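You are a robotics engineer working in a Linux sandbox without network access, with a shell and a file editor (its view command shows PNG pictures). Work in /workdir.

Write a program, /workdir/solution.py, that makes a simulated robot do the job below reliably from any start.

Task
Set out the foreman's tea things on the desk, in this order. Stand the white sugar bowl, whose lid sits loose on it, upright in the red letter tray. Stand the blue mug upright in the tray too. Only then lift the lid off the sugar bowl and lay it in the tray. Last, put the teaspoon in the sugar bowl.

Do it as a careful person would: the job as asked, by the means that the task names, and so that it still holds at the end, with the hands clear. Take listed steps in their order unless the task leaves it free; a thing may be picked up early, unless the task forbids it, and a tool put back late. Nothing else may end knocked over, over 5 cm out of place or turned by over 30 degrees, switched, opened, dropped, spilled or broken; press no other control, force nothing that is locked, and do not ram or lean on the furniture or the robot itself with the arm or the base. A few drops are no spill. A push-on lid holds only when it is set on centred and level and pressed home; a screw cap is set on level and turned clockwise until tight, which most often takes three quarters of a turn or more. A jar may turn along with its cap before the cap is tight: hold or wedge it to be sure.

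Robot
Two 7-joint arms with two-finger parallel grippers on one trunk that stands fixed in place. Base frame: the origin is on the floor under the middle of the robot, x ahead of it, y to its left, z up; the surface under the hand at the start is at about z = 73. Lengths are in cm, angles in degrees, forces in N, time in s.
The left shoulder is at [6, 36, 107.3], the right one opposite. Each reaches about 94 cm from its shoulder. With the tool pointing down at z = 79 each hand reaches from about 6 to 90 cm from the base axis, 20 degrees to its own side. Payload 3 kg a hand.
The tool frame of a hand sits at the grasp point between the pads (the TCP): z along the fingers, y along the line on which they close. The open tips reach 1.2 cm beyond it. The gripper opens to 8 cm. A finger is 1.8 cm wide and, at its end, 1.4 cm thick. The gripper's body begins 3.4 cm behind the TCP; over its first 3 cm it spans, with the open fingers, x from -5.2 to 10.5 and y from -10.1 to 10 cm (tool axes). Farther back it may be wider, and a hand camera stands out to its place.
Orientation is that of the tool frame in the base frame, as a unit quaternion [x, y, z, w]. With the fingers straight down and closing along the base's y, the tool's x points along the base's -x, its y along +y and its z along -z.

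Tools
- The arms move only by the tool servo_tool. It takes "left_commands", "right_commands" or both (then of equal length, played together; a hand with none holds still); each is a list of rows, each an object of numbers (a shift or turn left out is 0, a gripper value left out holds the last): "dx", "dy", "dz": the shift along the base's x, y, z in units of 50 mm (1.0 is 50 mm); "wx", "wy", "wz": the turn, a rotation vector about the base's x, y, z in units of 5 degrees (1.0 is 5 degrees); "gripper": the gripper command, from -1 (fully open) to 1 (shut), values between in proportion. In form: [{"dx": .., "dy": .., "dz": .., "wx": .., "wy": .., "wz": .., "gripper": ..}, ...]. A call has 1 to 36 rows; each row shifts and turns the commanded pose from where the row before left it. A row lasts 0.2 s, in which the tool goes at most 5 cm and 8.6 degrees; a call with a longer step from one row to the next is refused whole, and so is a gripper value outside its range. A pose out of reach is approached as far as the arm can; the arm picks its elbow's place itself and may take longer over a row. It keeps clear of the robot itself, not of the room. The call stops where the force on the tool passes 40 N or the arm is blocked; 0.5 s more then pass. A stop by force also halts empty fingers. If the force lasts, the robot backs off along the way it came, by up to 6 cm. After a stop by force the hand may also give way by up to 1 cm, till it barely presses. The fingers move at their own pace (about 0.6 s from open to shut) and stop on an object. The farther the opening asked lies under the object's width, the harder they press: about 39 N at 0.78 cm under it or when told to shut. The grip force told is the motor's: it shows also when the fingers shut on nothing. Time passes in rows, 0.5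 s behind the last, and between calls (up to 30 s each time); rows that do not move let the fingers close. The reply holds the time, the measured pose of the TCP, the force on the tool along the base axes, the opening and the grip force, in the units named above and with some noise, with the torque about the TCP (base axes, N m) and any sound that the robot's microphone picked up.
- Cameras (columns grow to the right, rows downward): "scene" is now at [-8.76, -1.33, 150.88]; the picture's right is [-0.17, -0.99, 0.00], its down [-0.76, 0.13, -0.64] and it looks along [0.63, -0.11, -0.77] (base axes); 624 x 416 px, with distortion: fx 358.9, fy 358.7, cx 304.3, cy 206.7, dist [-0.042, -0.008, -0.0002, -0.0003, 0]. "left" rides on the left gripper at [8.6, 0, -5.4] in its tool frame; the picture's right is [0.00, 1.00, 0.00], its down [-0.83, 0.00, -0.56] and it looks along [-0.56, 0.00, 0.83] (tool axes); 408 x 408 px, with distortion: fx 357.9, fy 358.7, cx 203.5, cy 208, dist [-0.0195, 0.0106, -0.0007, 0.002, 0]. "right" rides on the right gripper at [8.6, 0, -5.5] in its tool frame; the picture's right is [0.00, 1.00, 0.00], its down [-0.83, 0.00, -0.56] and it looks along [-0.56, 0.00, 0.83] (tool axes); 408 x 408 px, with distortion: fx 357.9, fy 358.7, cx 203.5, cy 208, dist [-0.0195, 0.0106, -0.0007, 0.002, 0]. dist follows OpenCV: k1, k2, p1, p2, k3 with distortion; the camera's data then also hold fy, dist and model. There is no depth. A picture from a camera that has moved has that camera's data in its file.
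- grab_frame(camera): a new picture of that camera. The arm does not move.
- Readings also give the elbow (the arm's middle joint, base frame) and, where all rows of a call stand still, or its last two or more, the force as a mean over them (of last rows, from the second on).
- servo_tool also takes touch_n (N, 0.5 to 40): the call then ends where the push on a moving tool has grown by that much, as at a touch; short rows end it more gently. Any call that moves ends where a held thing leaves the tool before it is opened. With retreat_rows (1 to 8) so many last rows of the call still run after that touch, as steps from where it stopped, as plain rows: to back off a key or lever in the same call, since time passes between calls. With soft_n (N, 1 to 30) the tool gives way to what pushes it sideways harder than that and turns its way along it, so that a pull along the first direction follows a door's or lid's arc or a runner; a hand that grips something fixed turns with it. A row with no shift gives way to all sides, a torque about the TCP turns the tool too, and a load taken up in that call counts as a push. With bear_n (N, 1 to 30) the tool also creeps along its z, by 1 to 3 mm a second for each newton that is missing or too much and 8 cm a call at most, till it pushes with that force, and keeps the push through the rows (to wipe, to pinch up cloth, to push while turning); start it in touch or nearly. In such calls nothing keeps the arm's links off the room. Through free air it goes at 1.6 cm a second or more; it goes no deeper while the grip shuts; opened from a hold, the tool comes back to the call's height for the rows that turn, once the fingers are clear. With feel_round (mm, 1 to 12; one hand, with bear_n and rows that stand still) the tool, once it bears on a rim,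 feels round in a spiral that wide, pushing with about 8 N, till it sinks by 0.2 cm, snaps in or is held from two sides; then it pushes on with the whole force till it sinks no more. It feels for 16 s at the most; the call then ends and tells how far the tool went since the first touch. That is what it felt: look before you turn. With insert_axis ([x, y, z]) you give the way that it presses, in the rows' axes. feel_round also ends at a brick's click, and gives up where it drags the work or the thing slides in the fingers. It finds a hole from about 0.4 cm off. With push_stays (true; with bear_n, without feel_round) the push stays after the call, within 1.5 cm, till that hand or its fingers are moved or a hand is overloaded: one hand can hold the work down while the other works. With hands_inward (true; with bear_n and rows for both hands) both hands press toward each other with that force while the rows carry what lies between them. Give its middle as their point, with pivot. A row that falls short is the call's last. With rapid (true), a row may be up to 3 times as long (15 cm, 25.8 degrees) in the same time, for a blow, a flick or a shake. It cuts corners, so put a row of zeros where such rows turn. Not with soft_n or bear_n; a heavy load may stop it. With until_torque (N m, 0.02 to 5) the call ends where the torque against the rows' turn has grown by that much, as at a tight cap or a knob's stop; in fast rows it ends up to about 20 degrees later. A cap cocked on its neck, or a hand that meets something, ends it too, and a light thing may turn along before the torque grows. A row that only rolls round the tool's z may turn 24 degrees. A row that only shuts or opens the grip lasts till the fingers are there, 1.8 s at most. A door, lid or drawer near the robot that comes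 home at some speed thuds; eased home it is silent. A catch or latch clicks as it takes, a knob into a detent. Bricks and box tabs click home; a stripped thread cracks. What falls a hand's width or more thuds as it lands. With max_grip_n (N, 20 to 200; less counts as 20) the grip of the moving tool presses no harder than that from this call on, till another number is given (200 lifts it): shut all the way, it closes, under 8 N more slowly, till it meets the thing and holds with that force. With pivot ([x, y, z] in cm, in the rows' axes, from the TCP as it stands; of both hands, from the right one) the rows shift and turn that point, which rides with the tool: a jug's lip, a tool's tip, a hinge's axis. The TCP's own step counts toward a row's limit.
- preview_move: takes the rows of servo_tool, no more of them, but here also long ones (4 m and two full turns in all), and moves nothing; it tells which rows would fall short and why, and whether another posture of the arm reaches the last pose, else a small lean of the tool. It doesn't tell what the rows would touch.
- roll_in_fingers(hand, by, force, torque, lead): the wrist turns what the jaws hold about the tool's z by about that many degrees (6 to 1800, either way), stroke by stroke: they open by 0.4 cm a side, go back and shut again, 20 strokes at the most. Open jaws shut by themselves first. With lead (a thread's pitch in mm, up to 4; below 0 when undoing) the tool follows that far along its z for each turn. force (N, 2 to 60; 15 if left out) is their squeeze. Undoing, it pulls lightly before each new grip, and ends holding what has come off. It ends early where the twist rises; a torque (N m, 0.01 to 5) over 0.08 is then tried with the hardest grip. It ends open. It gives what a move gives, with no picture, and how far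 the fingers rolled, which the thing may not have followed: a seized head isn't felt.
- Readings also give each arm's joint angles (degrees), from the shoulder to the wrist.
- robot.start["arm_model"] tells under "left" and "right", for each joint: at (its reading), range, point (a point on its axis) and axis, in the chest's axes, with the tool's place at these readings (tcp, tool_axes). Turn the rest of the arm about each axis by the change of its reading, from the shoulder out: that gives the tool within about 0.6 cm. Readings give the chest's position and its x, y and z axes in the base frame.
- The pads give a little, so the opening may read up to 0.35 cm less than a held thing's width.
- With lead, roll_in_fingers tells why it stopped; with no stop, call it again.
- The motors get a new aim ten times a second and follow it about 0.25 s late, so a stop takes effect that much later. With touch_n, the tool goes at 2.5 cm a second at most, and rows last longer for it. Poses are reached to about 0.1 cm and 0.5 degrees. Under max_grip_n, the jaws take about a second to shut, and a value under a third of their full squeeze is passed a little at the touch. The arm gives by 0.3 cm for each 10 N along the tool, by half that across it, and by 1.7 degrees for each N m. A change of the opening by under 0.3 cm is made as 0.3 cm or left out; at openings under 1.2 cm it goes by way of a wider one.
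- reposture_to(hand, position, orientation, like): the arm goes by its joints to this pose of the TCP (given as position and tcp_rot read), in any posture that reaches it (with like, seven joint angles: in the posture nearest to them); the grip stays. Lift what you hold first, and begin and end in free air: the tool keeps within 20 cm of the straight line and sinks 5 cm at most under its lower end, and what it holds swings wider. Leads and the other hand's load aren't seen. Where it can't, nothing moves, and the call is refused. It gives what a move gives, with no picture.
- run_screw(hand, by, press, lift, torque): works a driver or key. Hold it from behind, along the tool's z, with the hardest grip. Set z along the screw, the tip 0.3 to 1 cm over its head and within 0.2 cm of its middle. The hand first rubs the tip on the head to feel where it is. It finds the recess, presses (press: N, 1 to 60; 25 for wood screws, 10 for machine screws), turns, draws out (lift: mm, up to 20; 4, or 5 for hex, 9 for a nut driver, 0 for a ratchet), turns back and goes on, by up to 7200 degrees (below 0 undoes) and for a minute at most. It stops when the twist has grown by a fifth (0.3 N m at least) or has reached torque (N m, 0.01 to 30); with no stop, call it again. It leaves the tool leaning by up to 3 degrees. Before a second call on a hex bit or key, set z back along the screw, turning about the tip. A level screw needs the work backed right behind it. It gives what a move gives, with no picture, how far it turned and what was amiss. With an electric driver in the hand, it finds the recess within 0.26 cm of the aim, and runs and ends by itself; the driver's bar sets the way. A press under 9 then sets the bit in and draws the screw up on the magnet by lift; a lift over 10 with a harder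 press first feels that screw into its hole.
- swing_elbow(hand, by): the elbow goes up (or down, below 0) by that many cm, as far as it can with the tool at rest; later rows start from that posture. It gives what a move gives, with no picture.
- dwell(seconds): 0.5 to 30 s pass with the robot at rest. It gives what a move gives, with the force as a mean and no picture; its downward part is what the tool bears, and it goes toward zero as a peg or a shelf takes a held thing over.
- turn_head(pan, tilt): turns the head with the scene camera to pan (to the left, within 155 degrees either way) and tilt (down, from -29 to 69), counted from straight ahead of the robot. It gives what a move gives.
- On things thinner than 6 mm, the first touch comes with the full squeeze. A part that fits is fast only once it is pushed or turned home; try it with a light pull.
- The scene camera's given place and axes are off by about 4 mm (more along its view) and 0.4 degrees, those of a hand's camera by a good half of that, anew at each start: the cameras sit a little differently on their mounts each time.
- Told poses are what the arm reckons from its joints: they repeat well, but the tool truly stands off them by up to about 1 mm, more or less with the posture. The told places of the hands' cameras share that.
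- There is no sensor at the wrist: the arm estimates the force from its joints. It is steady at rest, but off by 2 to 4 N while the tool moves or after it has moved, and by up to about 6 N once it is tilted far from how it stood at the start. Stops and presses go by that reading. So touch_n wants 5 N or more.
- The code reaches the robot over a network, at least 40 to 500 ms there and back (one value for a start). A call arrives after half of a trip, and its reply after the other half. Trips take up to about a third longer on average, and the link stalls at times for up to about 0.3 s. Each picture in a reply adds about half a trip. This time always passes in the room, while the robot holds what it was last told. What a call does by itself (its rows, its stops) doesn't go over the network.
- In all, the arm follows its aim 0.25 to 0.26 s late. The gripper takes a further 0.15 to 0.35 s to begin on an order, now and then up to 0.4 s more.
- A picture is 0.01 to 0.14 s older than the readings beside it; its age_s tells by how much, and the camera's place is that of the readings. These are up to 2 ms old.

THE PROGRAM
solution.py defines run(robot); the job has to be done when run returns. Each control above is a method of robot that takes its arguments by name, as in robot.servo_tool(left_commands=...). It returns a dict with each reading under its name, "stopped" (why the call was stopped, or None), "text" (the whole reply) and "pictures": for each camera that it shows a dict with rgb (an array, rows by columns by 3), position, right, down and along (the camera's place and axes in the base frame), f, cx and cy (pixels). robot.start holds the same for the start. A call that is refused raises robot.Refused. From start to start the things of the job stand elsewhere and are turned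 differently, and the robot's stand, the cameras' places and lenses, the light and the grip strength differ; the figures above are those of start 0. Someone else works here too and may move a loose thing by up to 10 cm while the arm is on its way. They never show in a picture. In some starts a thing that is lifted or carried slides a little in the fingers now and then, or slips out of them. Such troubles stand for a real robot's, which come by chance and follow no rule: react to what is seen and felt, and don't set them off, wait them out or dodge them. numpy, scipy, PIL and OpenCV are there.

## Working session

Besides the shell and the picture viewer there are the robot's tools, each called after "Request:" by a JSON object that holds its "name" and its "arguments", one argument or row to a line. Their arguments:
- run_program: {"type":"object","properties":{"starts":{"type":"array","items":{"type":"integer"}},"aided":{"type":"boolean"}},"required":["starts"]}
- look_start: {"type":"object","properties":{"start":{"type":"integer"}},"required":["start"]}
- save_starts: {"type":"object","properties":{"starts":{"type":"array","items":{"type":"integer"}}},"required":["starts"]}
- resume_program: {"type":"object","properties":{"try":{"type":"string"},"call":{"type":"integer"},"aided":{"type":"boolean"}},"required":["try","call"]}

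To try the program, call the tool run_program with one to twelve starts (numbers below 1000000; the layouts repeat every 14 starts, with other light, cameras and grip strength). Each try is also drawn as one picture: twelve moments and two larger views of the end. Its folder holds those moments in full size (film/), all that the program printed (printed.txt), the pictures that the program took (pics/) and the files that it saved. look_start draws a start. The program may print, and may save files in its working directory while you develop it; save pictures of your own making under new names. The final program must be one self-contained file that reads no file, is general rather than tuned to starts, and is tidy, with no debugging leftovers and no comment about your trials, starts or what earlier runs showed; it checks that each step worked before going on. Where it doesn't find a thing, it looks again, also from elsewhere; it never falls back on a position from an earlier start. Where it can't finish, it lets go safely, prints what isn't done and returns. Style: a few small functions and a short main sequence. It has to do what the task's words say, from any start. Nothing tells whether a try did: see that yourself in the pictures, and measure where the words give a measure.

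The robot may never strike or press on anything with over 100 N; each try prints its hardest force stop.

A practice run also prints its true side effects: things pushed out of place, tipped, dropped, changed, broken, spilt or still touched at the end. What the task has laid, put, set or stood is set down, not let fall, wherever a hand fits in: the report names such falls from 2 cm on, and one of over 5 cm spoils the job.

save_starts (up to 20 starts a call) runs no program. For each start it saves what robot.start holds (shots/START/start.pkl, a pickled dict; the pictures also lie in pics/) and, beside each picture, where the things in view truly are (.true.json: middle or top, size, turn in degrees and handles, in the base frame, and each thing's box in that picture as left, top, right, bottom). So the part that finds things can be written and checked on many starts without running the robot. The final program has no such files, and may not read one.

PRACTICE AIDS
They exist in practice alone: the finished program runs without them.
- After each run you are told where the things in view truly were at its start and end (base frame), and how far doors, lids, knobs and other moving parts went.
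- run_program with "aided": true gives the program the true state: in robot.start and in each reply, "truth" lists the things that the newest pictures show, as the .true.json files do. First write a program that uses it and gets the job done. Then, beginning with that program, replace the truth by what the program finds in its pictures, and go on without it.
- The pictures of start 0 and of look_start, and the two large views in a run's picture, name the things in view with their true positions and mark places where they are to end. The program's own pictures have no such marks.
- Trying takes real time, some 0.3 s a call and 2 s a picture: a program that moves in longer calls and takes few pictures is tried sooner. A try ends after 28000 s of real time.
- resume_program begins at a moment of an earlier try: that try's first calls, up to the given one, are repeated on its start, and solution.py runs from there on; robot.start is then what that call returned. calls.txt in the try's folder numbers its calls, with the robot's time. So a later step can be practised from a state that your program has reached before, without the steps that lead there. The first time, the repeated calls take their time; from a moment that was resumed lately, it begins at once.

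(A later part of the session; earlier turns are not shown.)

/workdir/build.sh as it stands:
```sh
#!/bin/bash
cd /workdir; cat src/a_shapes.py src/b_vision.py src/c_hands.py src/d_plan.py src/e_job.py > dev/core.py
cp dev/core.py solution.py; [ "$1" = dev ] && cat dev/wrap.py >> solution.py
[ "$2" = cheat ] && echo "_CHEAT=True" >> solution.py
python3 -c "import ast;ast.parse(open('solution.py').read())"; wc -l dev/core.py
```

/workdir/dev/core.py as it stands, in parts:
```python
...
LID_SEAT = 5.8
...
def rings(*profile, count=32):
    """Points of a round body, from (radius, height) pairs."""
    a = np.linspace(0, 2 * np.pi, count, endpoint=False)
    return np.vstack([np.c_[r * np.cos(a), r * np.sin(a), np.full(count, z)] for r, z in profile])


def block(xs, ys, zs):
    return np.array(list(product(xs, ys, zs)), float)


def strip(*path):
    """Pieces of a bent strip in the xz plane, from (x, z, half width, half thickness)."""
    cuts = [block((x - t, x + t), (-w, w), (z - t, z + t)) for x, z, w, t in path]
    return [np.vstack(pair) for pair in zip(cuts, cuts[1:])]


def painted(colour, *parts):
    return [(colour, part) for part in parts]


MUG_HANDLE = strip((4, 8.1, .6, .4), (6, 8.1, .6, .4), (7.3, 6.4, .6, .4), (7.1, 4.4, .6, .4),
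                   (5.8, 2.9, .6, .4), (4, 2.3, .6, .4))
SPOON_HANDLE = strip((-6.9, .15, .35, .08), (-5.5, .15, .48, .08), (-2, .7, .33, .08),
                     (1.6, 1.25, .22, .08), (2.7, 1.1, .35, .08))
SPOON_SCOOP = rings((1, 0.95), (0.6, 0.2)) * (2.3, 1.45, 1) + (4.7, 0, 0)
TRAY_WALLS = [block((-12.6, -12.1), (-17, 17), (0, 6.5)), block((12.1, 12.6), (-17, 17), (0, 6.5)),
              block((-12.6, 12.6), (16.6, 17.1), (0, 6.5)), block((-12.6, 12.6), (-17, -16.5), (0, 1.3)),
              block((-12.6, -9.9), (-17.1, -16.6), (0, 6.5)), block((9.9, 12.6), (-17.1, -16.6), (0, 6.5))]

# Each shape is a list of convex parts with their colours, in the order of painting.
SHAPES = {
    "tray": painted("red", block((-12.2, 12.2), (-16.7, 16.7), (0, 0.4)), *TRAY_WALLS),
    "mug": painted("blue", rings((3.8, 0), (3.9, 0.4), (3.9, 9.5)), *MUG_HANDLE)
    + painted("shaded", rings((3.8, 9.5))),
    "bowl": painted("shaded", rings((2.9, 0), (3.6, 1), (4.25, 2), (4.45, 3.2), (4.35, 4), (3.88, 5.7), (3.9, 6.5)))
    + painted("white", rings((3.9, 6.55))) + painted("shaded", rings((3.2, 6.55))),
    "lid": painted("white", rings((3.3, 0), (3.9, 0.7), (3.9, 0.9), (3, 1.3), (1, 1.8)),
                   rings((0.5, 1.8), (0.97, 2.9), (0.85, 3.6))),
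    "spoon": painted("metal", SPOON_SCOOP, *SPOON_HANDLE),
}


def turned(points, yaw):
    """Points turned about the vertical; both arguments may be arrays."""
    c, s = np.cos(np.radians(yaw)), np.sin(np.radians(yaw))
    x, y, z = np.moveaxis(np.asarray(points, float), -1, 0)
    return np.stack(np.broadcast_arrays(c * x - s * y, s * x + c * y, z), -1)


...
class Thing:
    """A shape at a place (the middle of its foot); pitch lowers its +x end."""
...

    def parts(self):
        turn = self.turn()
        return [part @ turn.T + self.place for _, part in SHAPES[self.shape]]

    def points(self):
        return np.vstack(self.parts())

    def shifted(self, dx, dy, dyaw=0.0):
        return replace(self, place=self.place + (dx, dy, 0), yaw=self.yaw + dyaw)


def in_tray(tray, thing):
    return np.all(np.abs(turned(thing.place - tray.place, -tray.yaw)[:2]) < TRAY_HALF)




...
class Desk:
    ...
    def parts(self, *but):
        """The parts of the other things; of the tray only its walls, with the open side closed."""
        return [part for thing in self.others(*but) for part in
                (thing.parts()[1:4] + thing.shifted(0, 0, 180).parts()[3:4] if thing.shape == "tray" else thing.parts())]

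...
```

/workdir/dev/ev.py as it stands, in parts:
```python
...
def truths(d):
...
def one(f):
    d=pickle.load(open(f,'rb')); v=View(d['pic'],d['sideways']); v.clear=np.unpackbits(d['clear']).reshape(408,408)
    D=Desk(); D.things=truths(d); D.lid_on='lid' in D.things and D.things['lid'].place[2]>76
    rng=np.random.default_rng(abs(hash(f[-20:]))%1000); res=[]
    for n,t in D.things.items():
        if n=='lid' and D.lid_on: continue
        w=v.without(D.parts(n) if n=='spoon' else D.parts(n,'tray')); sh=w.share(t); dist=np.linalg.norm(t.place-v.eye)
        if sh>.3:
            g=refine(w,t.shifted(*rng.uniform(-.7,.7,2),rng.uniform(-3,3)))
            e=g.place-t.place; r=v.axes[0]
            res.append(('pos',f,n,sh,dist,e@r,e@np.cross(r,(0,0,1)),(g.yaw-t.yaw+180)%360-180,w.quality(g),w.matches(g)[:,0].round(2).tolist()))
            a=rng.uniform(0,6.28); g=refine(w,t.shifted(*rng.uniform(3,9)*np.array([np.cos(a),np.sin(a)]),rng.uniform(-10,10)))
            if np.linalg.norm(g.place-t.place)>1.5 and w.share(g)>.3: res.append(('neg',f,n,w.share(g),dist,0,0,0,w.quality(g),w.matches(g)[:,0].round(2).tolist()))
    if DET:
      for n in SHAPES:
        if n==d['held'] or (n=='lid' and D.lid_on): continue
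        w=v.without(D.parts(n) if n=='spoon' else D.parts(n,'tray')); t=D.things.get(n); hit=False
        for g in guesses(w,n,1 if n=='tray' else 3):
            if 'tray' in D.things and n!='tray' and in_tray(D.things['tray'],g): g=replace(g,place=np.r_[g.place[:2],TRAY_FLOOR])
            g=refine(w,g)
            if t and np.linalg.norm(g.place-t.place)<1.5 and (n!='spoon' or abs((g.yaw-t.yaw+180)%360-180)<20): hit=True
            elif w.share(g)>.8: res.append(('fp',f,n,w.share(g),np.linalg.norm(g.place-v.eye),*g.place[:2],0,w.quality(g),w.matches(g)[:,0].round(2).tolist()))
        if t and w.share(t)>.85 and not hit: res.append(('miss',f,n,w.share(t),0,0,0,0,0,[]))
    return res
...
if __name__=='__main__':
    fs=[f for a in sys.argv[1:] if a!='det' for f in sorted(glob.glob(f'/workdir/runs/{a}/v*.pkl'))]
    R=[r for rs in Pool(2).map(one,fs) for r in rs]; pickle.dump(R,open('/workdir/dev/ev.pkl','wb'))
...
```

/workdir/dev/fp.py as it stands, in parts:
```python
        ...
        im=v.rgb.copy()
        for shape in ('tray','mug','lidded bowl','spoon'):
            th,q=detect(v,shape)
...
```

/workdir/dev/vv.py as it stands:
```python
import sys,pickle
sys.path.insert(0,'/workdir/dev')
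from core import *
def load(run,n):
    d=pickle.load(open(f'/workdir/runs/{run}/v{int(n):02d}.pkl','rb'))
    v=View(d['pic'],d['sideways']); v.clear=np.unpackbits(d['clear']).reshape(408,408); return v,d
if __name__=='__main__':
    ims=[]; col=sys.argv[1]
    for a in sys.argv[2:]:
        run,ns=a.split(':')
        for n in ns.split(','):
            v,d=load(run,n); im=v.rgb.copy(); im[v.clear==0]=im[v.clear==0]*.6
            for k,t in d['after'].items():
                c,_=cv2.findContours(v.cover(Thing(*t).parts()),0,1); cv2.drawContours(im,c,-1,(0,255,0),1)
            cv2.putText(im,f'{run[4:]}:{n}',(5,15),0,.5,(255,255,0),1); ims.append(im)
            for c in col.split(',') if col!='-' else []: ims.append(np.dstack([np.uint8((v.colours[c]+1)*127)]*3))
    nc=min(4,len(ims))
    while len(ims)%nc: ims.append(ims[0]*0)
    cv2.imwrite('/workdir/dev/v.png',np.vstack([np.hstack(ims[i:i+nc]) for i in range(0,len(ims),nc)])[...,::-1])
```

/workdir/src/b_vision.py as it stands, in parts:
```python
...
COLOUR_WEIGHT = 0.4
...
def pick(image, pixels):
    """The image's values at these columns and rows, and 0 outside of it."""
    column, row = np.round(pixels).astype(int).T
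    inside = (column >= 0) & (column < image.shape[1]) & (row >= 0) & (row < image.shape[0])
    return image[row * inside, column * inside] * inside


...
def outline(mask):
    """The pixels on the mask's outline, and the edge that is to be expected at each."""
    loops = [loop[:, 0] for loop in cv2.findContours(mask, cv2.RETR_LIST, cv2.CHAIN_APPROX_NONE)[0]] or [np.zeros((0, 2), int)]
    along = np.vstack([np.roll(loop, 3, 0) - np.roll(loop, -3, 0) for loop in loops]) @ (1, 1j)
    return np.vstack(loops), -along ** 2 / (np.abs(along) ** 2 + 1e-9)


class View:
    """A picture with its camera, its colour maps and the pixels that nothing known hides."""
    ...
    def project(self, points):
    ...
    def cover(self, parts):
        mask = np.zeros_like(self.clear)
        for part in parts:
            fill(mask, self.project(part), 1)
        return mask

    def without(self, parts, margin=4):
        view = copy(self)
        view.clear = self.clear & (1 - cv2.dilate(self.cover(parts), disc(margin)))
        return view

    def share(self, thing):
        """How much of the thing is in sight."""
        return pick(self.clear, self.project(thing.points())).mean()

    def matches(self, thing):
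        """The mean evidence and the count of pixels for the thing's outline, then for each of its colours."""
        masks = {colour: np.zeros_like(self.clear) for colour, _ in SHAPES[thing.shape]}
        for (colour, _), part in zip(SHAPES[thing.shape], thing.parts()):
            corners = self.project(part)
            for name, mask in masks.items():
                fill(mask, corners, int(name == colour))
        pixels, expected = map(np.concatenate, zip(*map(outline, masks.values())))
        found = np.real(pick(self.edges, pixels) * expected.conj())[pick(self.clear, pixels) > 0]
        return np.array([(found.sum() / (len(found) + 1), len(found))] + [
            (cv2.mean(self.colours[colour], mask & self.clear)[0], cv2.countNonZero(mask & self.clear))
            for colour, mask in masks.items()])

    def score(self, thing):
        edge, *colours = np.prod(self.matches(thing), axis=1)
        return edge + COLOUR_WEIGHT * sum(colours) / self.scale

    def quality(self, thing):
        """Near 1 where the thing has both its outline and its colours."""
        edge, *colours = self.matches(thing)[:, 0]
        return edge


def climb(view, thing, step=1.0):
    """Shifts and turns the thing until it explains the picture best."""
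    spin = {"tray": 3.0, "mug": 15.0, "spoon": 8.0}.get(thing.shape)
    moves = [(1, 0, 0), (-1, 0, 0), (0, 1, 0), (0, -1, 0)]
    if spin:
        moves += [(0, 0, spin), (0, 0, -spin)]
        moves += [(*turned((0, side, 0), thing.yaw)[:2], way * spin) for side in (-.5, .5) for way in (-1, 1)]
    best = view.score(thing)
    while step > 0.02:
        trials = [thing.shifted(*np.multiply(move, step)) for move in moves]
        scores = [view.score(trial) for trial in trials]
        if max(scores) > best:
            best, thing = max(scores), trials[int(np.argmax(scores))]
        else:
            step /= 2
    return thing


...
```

View /workdir/dev/v.png

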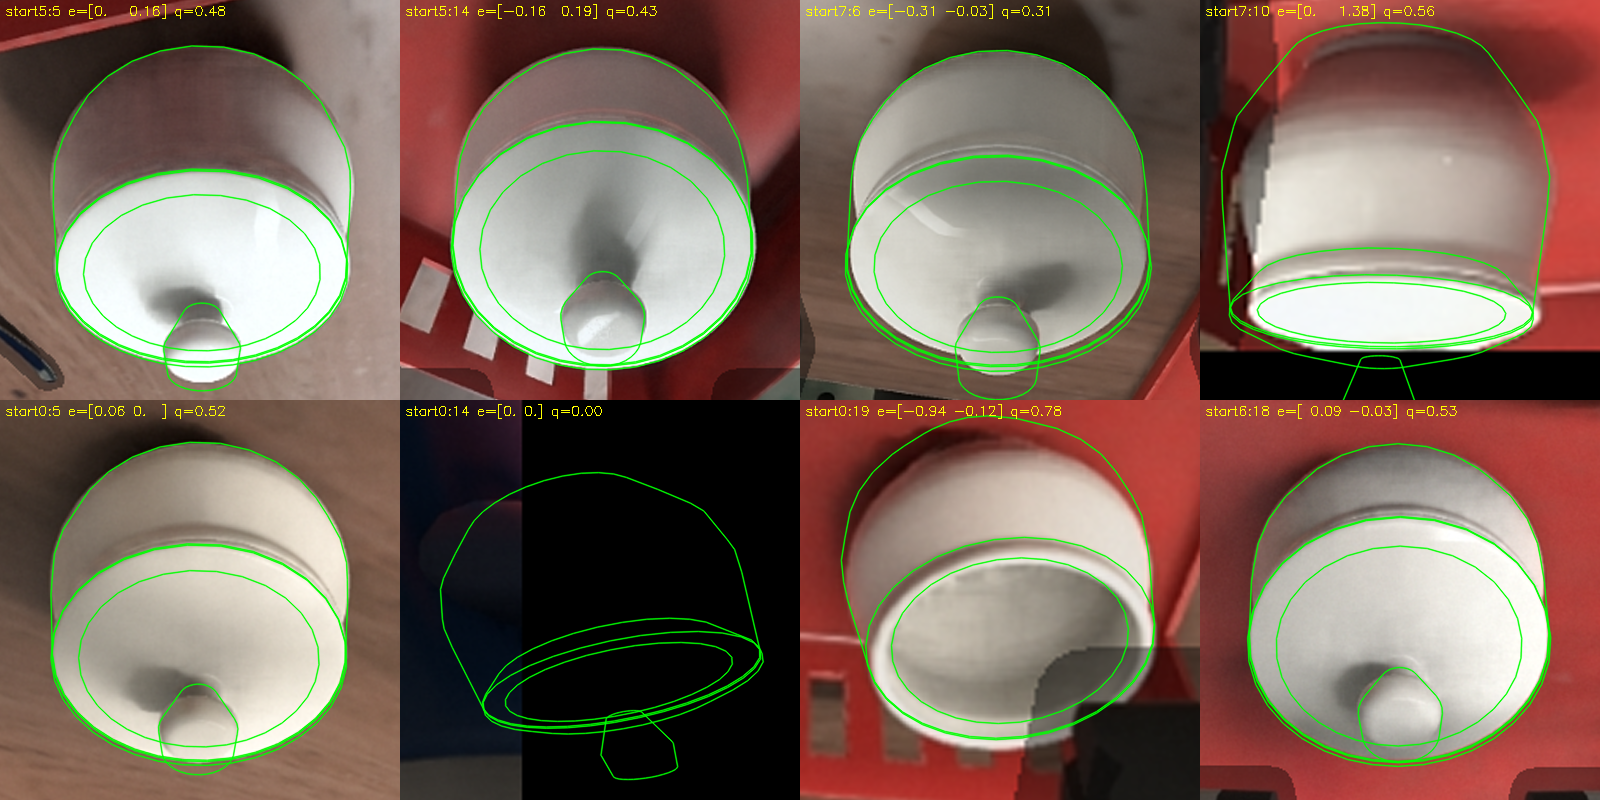

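```bash
cd /workdir/dev && python3 - <<'EOF'
import pickle
for f in ('008_start0/v05','008_start0/v19','008_start7/v20','008_start1/v22'):
    d=pickle.load(open(f'../runs/{f}.pkl','rb'))
    for t in d['truth']:
        if t['name'] in ('sugar bowl','sugar bowl lid','mug','teaspoon','letter tray'): print(f,{k:v for k,v in t.items() if k!='box'})
EOF
ls ../runs/008_start0 ../runs/008_start0/pics | head -60
```

```text
008_start0/v05 {'name': 'sugar bowl', 'centre': [73.0, 3.0, 76.2], 'size': [8.9, 8.9, 6.5], 'yaw': 180.0, 'tilt': 0, 'foot_top_z': [73.0, 79.5]}
008_start0/v05 {'name': 'mug', 'centre': [66.2, 22.2, 77.7], 'size': [11.6, 7.8, 9.5], 'yaw': 176.0, 'tilt': 0, 'foot_top_z': [73.0, 82.5], 'handles': [[60.9, 22.6, 78.5]]}
008_start0/v05 {'name': 'sugar bowl lid', 'centre': [73.0, 3.0, 80.6], 'size': [7.8, 7.8, 3.6], 'yaw': 180.0, 'tilt': 0, 'foot_top_z': [78.8, 82.4], 'handles': [[73.0, 3.0, 82.0]]}
008_start0/v05 {'name': 'teaspoon', 'centre': [65.2, 34.4, 73.7], 'size': [14.0, 2.9, 1.4], 'yaw': -170.0, 'tilt': 0, 'foot_top_z': [73.0, 74.4], 'handles': [[67.1, 34.7, 73.7]]}
008_start0/v19 {'name': 'sugar bowl', 'centre': [75.4, -32.9, 76.6], 'size': [8.9, 8.9, 6.5], 'yaw': 178.0, 'tilt': 0, 'foot_top_z': [73.4, 79.9]}
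008_start0/v19 {'name': 'mug', 'centre': [67.9, -54.8, 78.1], 'size': [11.6, 7.8, 9.5], 'yaw': -157.0, 'tilt': 0, 'foot_top_z': [73.4, 82.9], 'handles': [[62.9, -56.9, 78.9]]}
008_start0/v19 {'name': 'sugar bowl lid', 'centre': [62.9, -38.6, 75.2], 'size': [7.8, 7.8, 3.6], 'yaw': 177.0, 'tilt': 0, 'foot_top_z': [73.4, 77.0], 'handles': [[62.9, -38.6, 76.6]]}
008_start0/v19 {'name': 'teaspoon', 'centre': [65.2, 34.4, 73.7], 'size': [14.0, 2.9, 1.4], 'yaw': -170.0, 'tilt': 0, 'foot_top_z': [73.0, 74.4], 'handles': [[67.1, 34.7, 73.7]]}
008_start0/v19 {'name': 'letter tray', 'centre': [68.5, -41.5, 76.2], 'size': [25.5, 34.5, 6.5], 'yaw': 171.0, 'tilt': 0, 'foot_top_z': [73.0, 79.5]}
008_start7/v20 {'name': 'sugar bowl', 'centre': [61.0, -10.4, 76.6], 'size': [8.9, 8.9, 6.5], 'yaw': 135.0, 'tilt': 0, 'foot_top_z': [73.4, 79.9]}
008_start7/v20 {'name': 'mug', 'centre': [70.9, -11.0, 78.1], 'size': [11.6, 7.8, 9.5], 'yaw': -123.0, 'tilt': 0, 'foot_top_z': [73.4, 82.9], 'handles': [[67.9, -15.5, 78.9]]}
008_start7/v20 {'name': 'sugar bowl lid', 'centre': [64.2, -25.9, 75.2], 'size': [7.8, 7.8, 3.6], 'yaw': 135.0, 'tilt': 0, 'foot_top_z': [73.4, 77.0], 'handles': [[64.2, -25.9, 76.6]]}
008_start7/v20 {'name': 'teaspoon', 'centre': [61.7, -13.4, 79.4], 'size': [14.0, 2.9, 1.4], 'yaw': 104.0, 'tilt': 49, 'foot_top_z': [73.6, 85.2], 'handles': [[62.1, -14.6, 80.8]]}
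008_start7/v20 {'name': 'letter tray', 'centre': [66.8, -19.8, 76.2], 'size': [25.5, 34.5, 6.5], 'yaw': -178.0, 'tilt': 0, 'foot_top_z': [73.0, 79.5]}
008_start1/v22 {'name': 'sugar bowl', 'centre': [76.8, -16.5, 76.6], 'size': [8.9, 8.9, 6.5], 'yaw': -178.0, 'tilt': 0, 'foot_top_z': [73.4, 79.9]}
008_start1/v22 {'name': 'mug', 'centre': [66.8, -19.7, 78.1], 'size': [11.6, 7.8, 9.5], 'yaw': -52.0, 'tilt': 0, 'foot_top_z': [73.4, 82.9], 'handles': [[70.1, -23.9, 78.9]]}
008_start1/v22 {'name': 'sugar bowl lid', 'centre': [74.2, -32.9, 75.2], 'size': [7.8, 7.8, 3.6], 'yaw': -178.0, 'tilt': 0, 'foot_top_z': [73.4, 77.0], 'handles': [[74.2, -32.9, 76.6]]}
008_start1/v22 {'name': 'teaspoon', 'centre': [64.3, 7.0, 73.7], 'size': [14.0, 2.9, 1.4], 'yaw': 90.0, 'tilt': 5, 'foot_top_z': [72.9, 74.5], 'handles': [[64.4, 5.1, 73.7]]}
008_start1/v22 {'name': 'letter tray', 'centre': [73.1, -27.0, 76.2], 'size': [25.5, 34.5, 6.5], 'yaw': 10.0, 'tilt': 0, 'foot_top_z': [73.0, 79.5]}
../runs/008_start0:
calls.txt
desk.pkl
film
film.png
log.txt
pics
printed.txt
solution.py
v01.pkl
v02.pkl
v03.pkl
v04.pkl
v05.pkl
v06.pkl
v07.pkl
v08.pkl
v09.pkl
v10.pkl
v11.pkl
v12.pkl
v13.pkl
v14.pkl
v15.pkl
v16.pkl
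v17.pkl
v18.pkl
v19.pkl
v20.pkl
v21.pkl
v22.pkl
v23.pkl
v24.pkl
v25.pkl
v26.pkl
v27.pkl
v28.pkl
v29.pkl
v30.pkl

../runs/008_start0/pics:
000_left.json
000_left.png
000_right.json
000_right.png
000_scene.json
000_scene.png
002_left.json
002_left.png
006_right.json
006_right.png
011_left.json
011_left.png
013_left.json
013_left.png
017_right.json
017_right.png
020_right.json
020_right.png
022_right.json
```

```bash
cd /workdir/dev && cat > t2.py <<'EOF'
import sys
from ev import *
from vv import load
L=[]
for f in sorted(glob.glob('/workdir/runs/00[78]*/v*.pkl')):
    d=pickle.load(open(f,'rb')); T=truths(d)
    if 'bowl' in T and not ('lid' in T and T['lid'].place[2]>76):
        v=View(d['pic'],d['sideways']); v.clear=np.unpackbits(d['clear']).reshape(408,408)
        if v.share(T['bowl'])>.7: L.append((np.linalg.norm(v.eye-T['bowl'].place),f,v,T['bowl']))
L.sort(key=lambda r:r[0]); ims=[]
for dist,f,v,t in L[:8]:
    P=v.project(t.points()); c=(P.min(0)+P.max(0))/2; r=(P.max(0)-P.min(0)).max()/2*1.15; z=200/r
    im=cv2.warpAffine(v.rgb,np.array([[z,0,200-c[0]*z],[0,z,200-c[1]*z]]),(400,400),flags=cv2.INTER_CUBIC)
    for p,col in ((t.parts()[0],(0,255,0)),(rings((3.9,5.8))+t.place,(0,0,255))):
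        h=cv2.convexHull(((v.project(p)-c)*z+200).astype(np.float32)*8).astype(np.int32); cv2.polylines(im,[h],True,col,1,cv2.LINE_AA,3)
    cv2.putText(im,f'{f[-18:]} {dist:.0f}',(5,15),0,.45,(255,255,0),1); ims.append(im)
while len(ims)%4: ims.append(ims[0]*0)
cv2.imwrite('v.png',np.vstack([np.hstack(ims[i:i+4]) for i in range(0,len(ims),4)])[...,::-1])
EOF
python3 t2.py
```

```text
(no output)
```

View /workdir/dev/v.png

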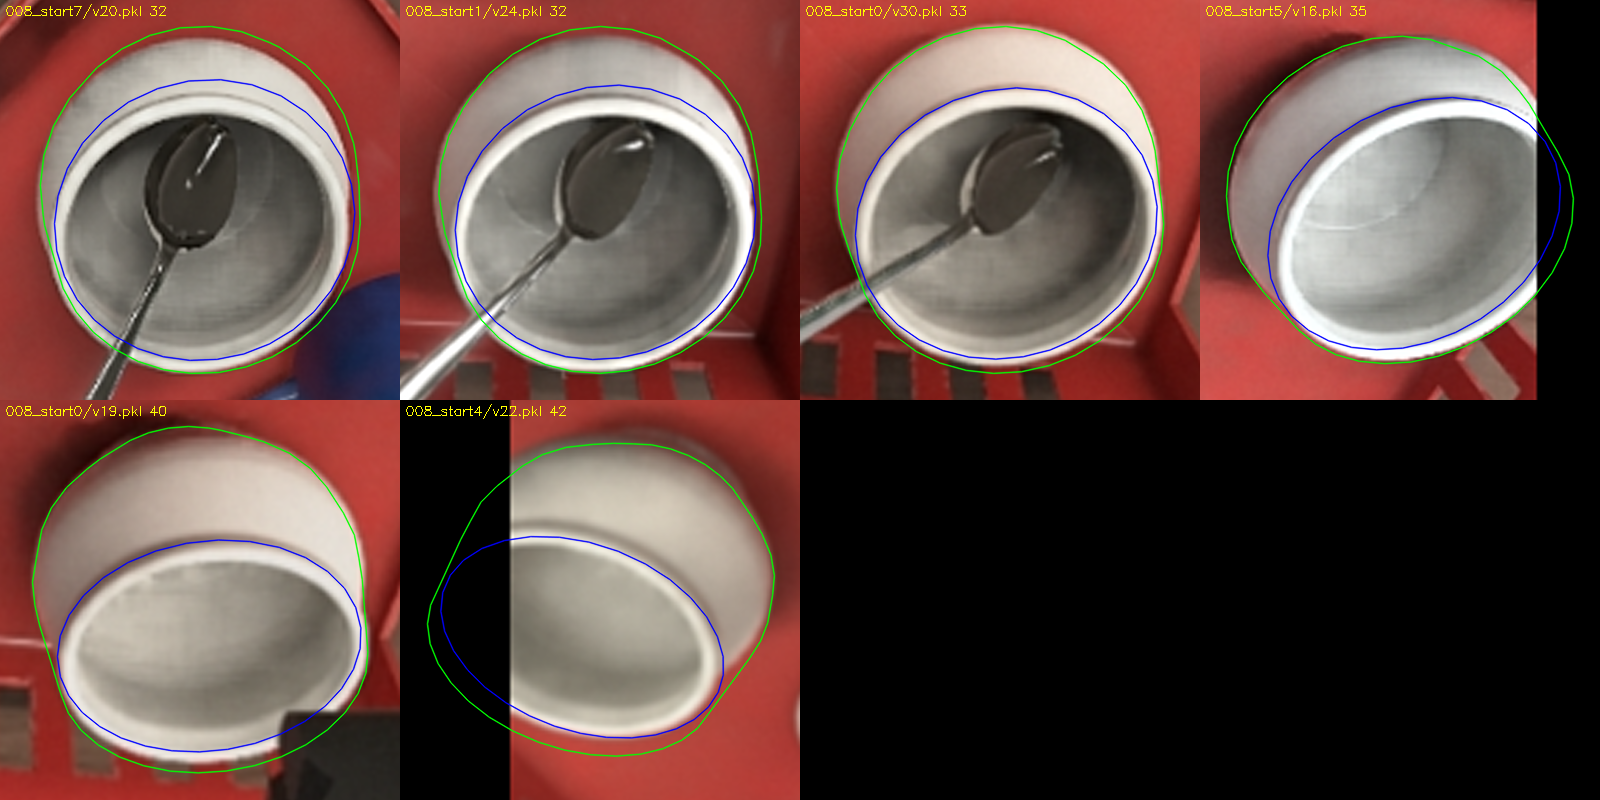

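```bash
cd /workdir && python3 - <<'EOF'
s=open('src/a_shapes.py').read()
a=s.index('def painted'); b=s.index('def turned')
s=s[:a]+'''MUG_HANDLE = strip((4, 8.1, .6, .4), (6, 8.1, .6, .4), (7.3, 6.4, .6, .4), (7.1, 4.4, .6, .4),
                   (5.8, 2.9, .6, .4), (4, 2.3, .6, .4))
BOWL_BODY = [rings((2.9, 0), (3.6, 1), (4.25, 2), (4.45, 3.2), (4.35, 4), (3.88, 5.7)), rings((3.8, 5.7), (3.85, 6.4))]
LID_TOP = rings((3.9, 0.7), (3.9, 0.9), (3, 1.3), (1, 1.8))
LID_KNOB = rings((0.5, 2.2), (0.97, 2.9), (0.5, 3.6))
SPOON_HANDLE = strip((-6.9, .15, .35, .08), (-5.5, .15, .48, .08), (-2, .7, .33, .08),
                     (1.6, 1.25, .22, .08), (2.7, 1.1, .35, .08))
SPOON_SCOOP = rings((1, 0.95), (0.6, 0.2)) * (2.3, 1.45, 1) + (4.7, 0, 0)
TRAY_WALLS = [block((-12.6, -12.1), (-17, 17), (0, 6.5)), block((12.1, 12.6), (-17, 17), (0, 6.5)),
              block((-12.6, 12.6), (16.6, 17.1), (0, 6.5)), block((-12.6, 12.6), (-17, -16.5), (0, 1.3)),
              block((-12.6, -9.9), (-17.1, -16.6), (0, 6.5)), block((9.9, 12.6), (-17.1, -16.6), (0, 6.5))]

# Each shape is a list of layers from the nearest to the farthest: a colour and its convex parts.
SHAPES = {
    "tray": [("red", [block((-12.2, 12.2), (-16.7, 16.7), (0, 0.4)), *TRAY_WALLS])],
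    "mug": [("shaded", [rings((3.8, 9.5))]), ("blue", [rings((3.8, 0), (3.9, 0.4), (3.9, 9.5)), *MUG_HANDLE])],
    "bowl": [("shaded", [rings((3.4, 6.5))]), ("shaded", BOWL_BODY)],
    "lidded bowl": [("white", [LID_TOP + (0, 0, LID_SEAT), LID_KNOB + (0, 0, LID_SEAT)]), ("shaded", BOWL_BODY)],
    "lid": [("white", [LID_TOP, LID_KNOB, rings((3.3, 0), (3.3, 0.7))])],
    "spoon": [("metal", [SPOON_SCOOP, *SPOON_HANDLE])],
}


'''+s[b:]
s=s.replace('''    def parts(self):
        turn = self.turn()
        return [part @ turn.T + self.place for _, part in SHAPES[self.shape]]
''','''    def layers(self):
        turn = self.turn()
        return [(colour, [part @ turn.T + self.place for part in parts]) for colour, parts in SHAPES[self.shape]]

    def parts(self):
        return [part for _, parts in self.layers() for part in parts]
''')
open('src/a_shapes.py','w').write(s)
s=open('src/b_vision.py').read()
a=s.index('    def matches'); b=s.index('def climb')
s=s[:a]+'''    def matches(self, thing):
        """For each layer of the thing the evidence and length of its outline, then of its colour and area."""
        free, rows = self.clear, []
        for colour, parts in thing.layers():
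            mask = self.cover(parts)
            pixels, expected = outline(mask)
            found = np.real(pick(self.edges, pixels) * expected.conj())[pick(free, pixels) > 0]
            area = cv2.countNonZero(mask & free)
            rows.append((found.sum(), len(found), cv2.mean(self.colours[colour], mask & free)[0] * area, area))
            free = free & (1 - mask)
        return np.array(rows)

    def score(self, thing):
        edge, _, colour, _ = self.matches(thing).sum(0)
        return edge + COLOUR_WEIGHT * colour / self.scale

    def quality(self, thing):
        """Near 1 where the thing has both its outline and its colours."""
        edge, length, colour, area = self.matches(thing).T
        return edge.sum() / (length.sum() + 1)


'''+s[b:]
open('src/b_vision.py','w').write(s)
EOF
./build.sh dev cheat
cat > dev/data.py <<'EOF'
import sys,glob,pickle,time
sys.path.insert(0,'/workdir/dev')
from core import *
import core
cv2.setNumThreads(1)
TN={'tray':'letter tray','mug':'mug','bowl':'sugar bowl','lid':'sugar bowl lid','spoon':'teaspoon'}
def truths(d):
    """name -> Thing for things at rest; a bowl with its lid has the shape 'lidded bowl'"""
    T={t['name']:t for t in d['truth']}; out={}
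    for n in TN:
        t=T.get(TN[n])
        if t and n!=d['held'] and t['tilt']<8 and t['foot_top_z'][0]<73.6:
            p=np.r_[t['centre'][:2],max(t['foot_top_z'][0],73)]
            if n=='mug': p=p-turned((1.9,0,0),t['yaw'])
            out[n]=Thing(n,p,t['yaw'])
    if 'bowl' in out:
        l=T.get(TN['lid']); b=out['bowl']
        on=(d['held']!='lid' and abs(l['foot_top_z'][0]-b.place[2]-5.8)<.5 and np.hypot(*(l['centre'][:2]-b.place[:2]))<1) if l else d['lid_on']
        if on: out['bowl']=replace(b,shape='lidded bowl')
    return out
def hide(T,n):
    P=[p for k,t in T.items() if k not in(n,'tray') for p in t.parts()]
    if 'tray' in T and n!='tray' and not in_tray(T['tray'],T.get(n,T['tray'].shifted(99,0))): P+=T['tray'].parts()[1:]
    return P
def load(f):
    d=pickle.load(open(f,'rb')); v=View(d['pic'],d['sideways']); v.clear=v.clear&np.unpackbits(d['clear']).reshape(408,408); return v,d
def files(*pats): return [f for a in pats for f in sorted(glob.glob(f'/workdir/runs/{a}/v*.pkl'))]
EOF
cat > dev/fit.py <<'EOF'
from data import *
kind=sys.argv[1]
def bowl(p):
    body=[rings((p[0],0),(p[1],1),(p[2],2),(p[3],3.2),(p[4],4.2),(p[5],5.5)),rings((p[6],5.5),(p[6],p[7]))]
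    top=rings((p[9],p[10]),(p[9]-.1,p[11]),(1,1.8)); knob=rings((p[12],2.3),(p[13],p[14]),(p[15],3.5))
    SHAPES['bowl']=[('shaded',[rings((p[8],6.45))]),('shaded',body)]
    SHAPES['lidded bowl']=[('white',[top+(0,0,5.8),knob+(0,0,5.8)]),('shaded',body)]
    SHAPES['lid']=[('white',[top,knob,rings((3.3,0),(3.3,.7))])]
def mug(p):
    SHAPES['mug']=[('shaded',[rings((p[0],p[1]))]),('blue',[rings((p[2],0),(p[3],.4),(p[4],p[5])),*strip(*[(p[6+2*i],p[7+2*i],p[20],p[21]) for i in range(7)])])]
def spoon(p):
    SHAPES['spoon']=[('metal',[np.vstack([rings((1,0))*(p[0],p[1],1)+(p[2],0,p[3]),rings((.6,0))*(p[0],p[1],1)+(p[2],0,p[4])]),
        *strip((p[5],p[6],p[7],.06),(-6.3,p[8],p[9],.06),(-5,p[10],p[11],.06),(-2,p[12],p[13],.06),(1.2,p[14],p[15],.06),(2.7,p[16],p[17],.06))])]
def tray(p):
    x,y,t,h,lip,cut,y0=p
    SHAPES['tray']=[('red',[block((-x+.2,x-.2),(-y0+.2,y-.2),(0,.4)),block((-x,-x+t),(-y0,y),(0,h)),block((x-t,x),(-y0,y),(0,h)),block((-x,x),(y-t,y),(0,h)),block((-x,x),(-y0,-y0+t),(0,lip)),block((-x,-cut),(-y0,-y0+t),(0,h)),block((cut,x),(-y0,-y0+t),(0,h))])]
P0={'bowl':[2.9,3.6,4.25,4.45,4.3,3.9,3.8,6.4,3.4,3.9,.7,.9,.6,.97,2.9,.55],
    'mug':[3.7,9.5,3.8,3.9,3.9,9.5,4,8.1,5.5,8.2,6.7,7.4,7.3,5.9,7,4.3,5.8,2.9,4,2.3,.6,.4],
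    'spoon':[2.3,1.45,4.7,.95,.2,-6.9,.15,.25,.15,.45,.2,.46,.7,.33,1.2,.22,1.1,.3],'tray':[12.6,17.1,.5,6.5,1.3,9.9,17.1]}
build=globals()[kind]; p=np.array(P0[kind],float); build(p); D=[]
for f in files(*sys.argv[2:]):
    v,d=load(f); T=truths(d)
    for n in (['bowl','lid'] if kind=='bowl' else [kind]):
        if n in T:
            w=v.without(hide(T,n))
            if w.share(T[n])>(.35 if n=='tray' else .7) and (n=='tray' or np.linalg.norm(v.eye-T[n].place)<50): w.logs=None; w.colours={k:w.colours[k] for k,_ in SHAPES[T[n].shape]}; D.append([w,T[n],T[n]])
D=D[::max(1,len(D)//60)]
def ev(w,t,g):
    m=w.matches(g).sum(0); return m[0]/(m[1]+1)-.25*np.sum((g.place-t.place)**2)*(25/np.linalg.norm(w.eye-t.place))-((g.yaw-t.yaw)/(3 if kind=='tray' else 20))**2
def total(): return np.mean([ev(*x) for x in D])
for rnd,step in enumerate((.16,.12,.12,.08,.08,.06,.04)):
    for x in D:
        for s in (.16,.08,.04):
            for _ in range(3): x[2]=max([x[2]]+[x[2].shifted(*np.multiply(m,s)) for m in ((1,0,0),(-1,0,0),(0,1,0),(0,-1,0),(0,0,8),(0,0,-8))],key=lambda g:ev(x[0],x[1],g))
    best=total()
    for i in range(len(p)):
        for s in (step,-step):
            q=p.copy(); q[i]+=s; build(q); e=total()
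            if e>best+2e-4: best,p=e,q; break
    build(p)
    if rnd in(0,6): print(len(D),round(best,3),p.round(2).tolist(),flush=True)
EOF
cd dev; time (python3 fit.py bowl '008*' '007*' > f1.txt & python3 fit.py spoon '008*' '007*' > f2.txt; wait; python3 fit.py mug '008*' '007*' > f3.txt & python3 fit.py tray '008*' '007*' > f4.txt; wait); cat f?.txt
```

```text
849 dev/core.py
70 0.926 [2.9, 3.6, 4.25, 4.45, 4.3, 3.9, 3.96, 6.4, 3.56, 3.9, 0.7, 0.9, 0.6, 1.13, 2.9, 0.55]
70 0.934 [2.9, 3.6, 4.17, 4.49, 4.3, 3.9, 3.96, 6.4, 3.56, 3.9, 0.7, 0.9, 0.6, 1.13, 2.9, 0.55]
26 0.666 [2.3, 1.45, 4.7, 0.95, 0.36, -6.9, 0.15, 0.25, 0.15, 0.45, 0.04, 0.46, 0.7, 0.33, 1.2, 0.22, 1.1, 0.3]
26 0.681 [2.3, 1.45, 4.7, 0.95, 0.36, -6.9, 0.15, 0.25, 0.15, 0.45, 0.04, 0.46, 0.58, 0.21, 1.2, 0.18, 1.22, 0.34]
51 0.954 [3.86, 9.5, 3.64, 3.74, 3.9, 9.5, 4.0, 7.94, 5.5, 8.2, 6.54, 7.24, 7.14, 5.9, 6.84, 4.46, 5.64, 2.9, 4.0, 2.14, 0.44, 0.24]
51 1.006 [3.8, 9.5, 3.64, 3.74, 3.9, 9.44, 3.88, 8.06, 5.38, 8.28, 6.66, 7.24, 7.14, 5.9, 6.84, 4.46, 5.76, 2.78, 4.0, 1.68, 0.56, 0.24]
26 0.907 [12.6, 17.1, 0.5, 6.34, 1.14, 9.74, 17.1]
26 0.94 [12.6, 17.1, 0.26, 6.22, 0.74, 9.8, 17.1]
real	1m35.916s
user	2m7.111s
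sys	0m2.834s
```

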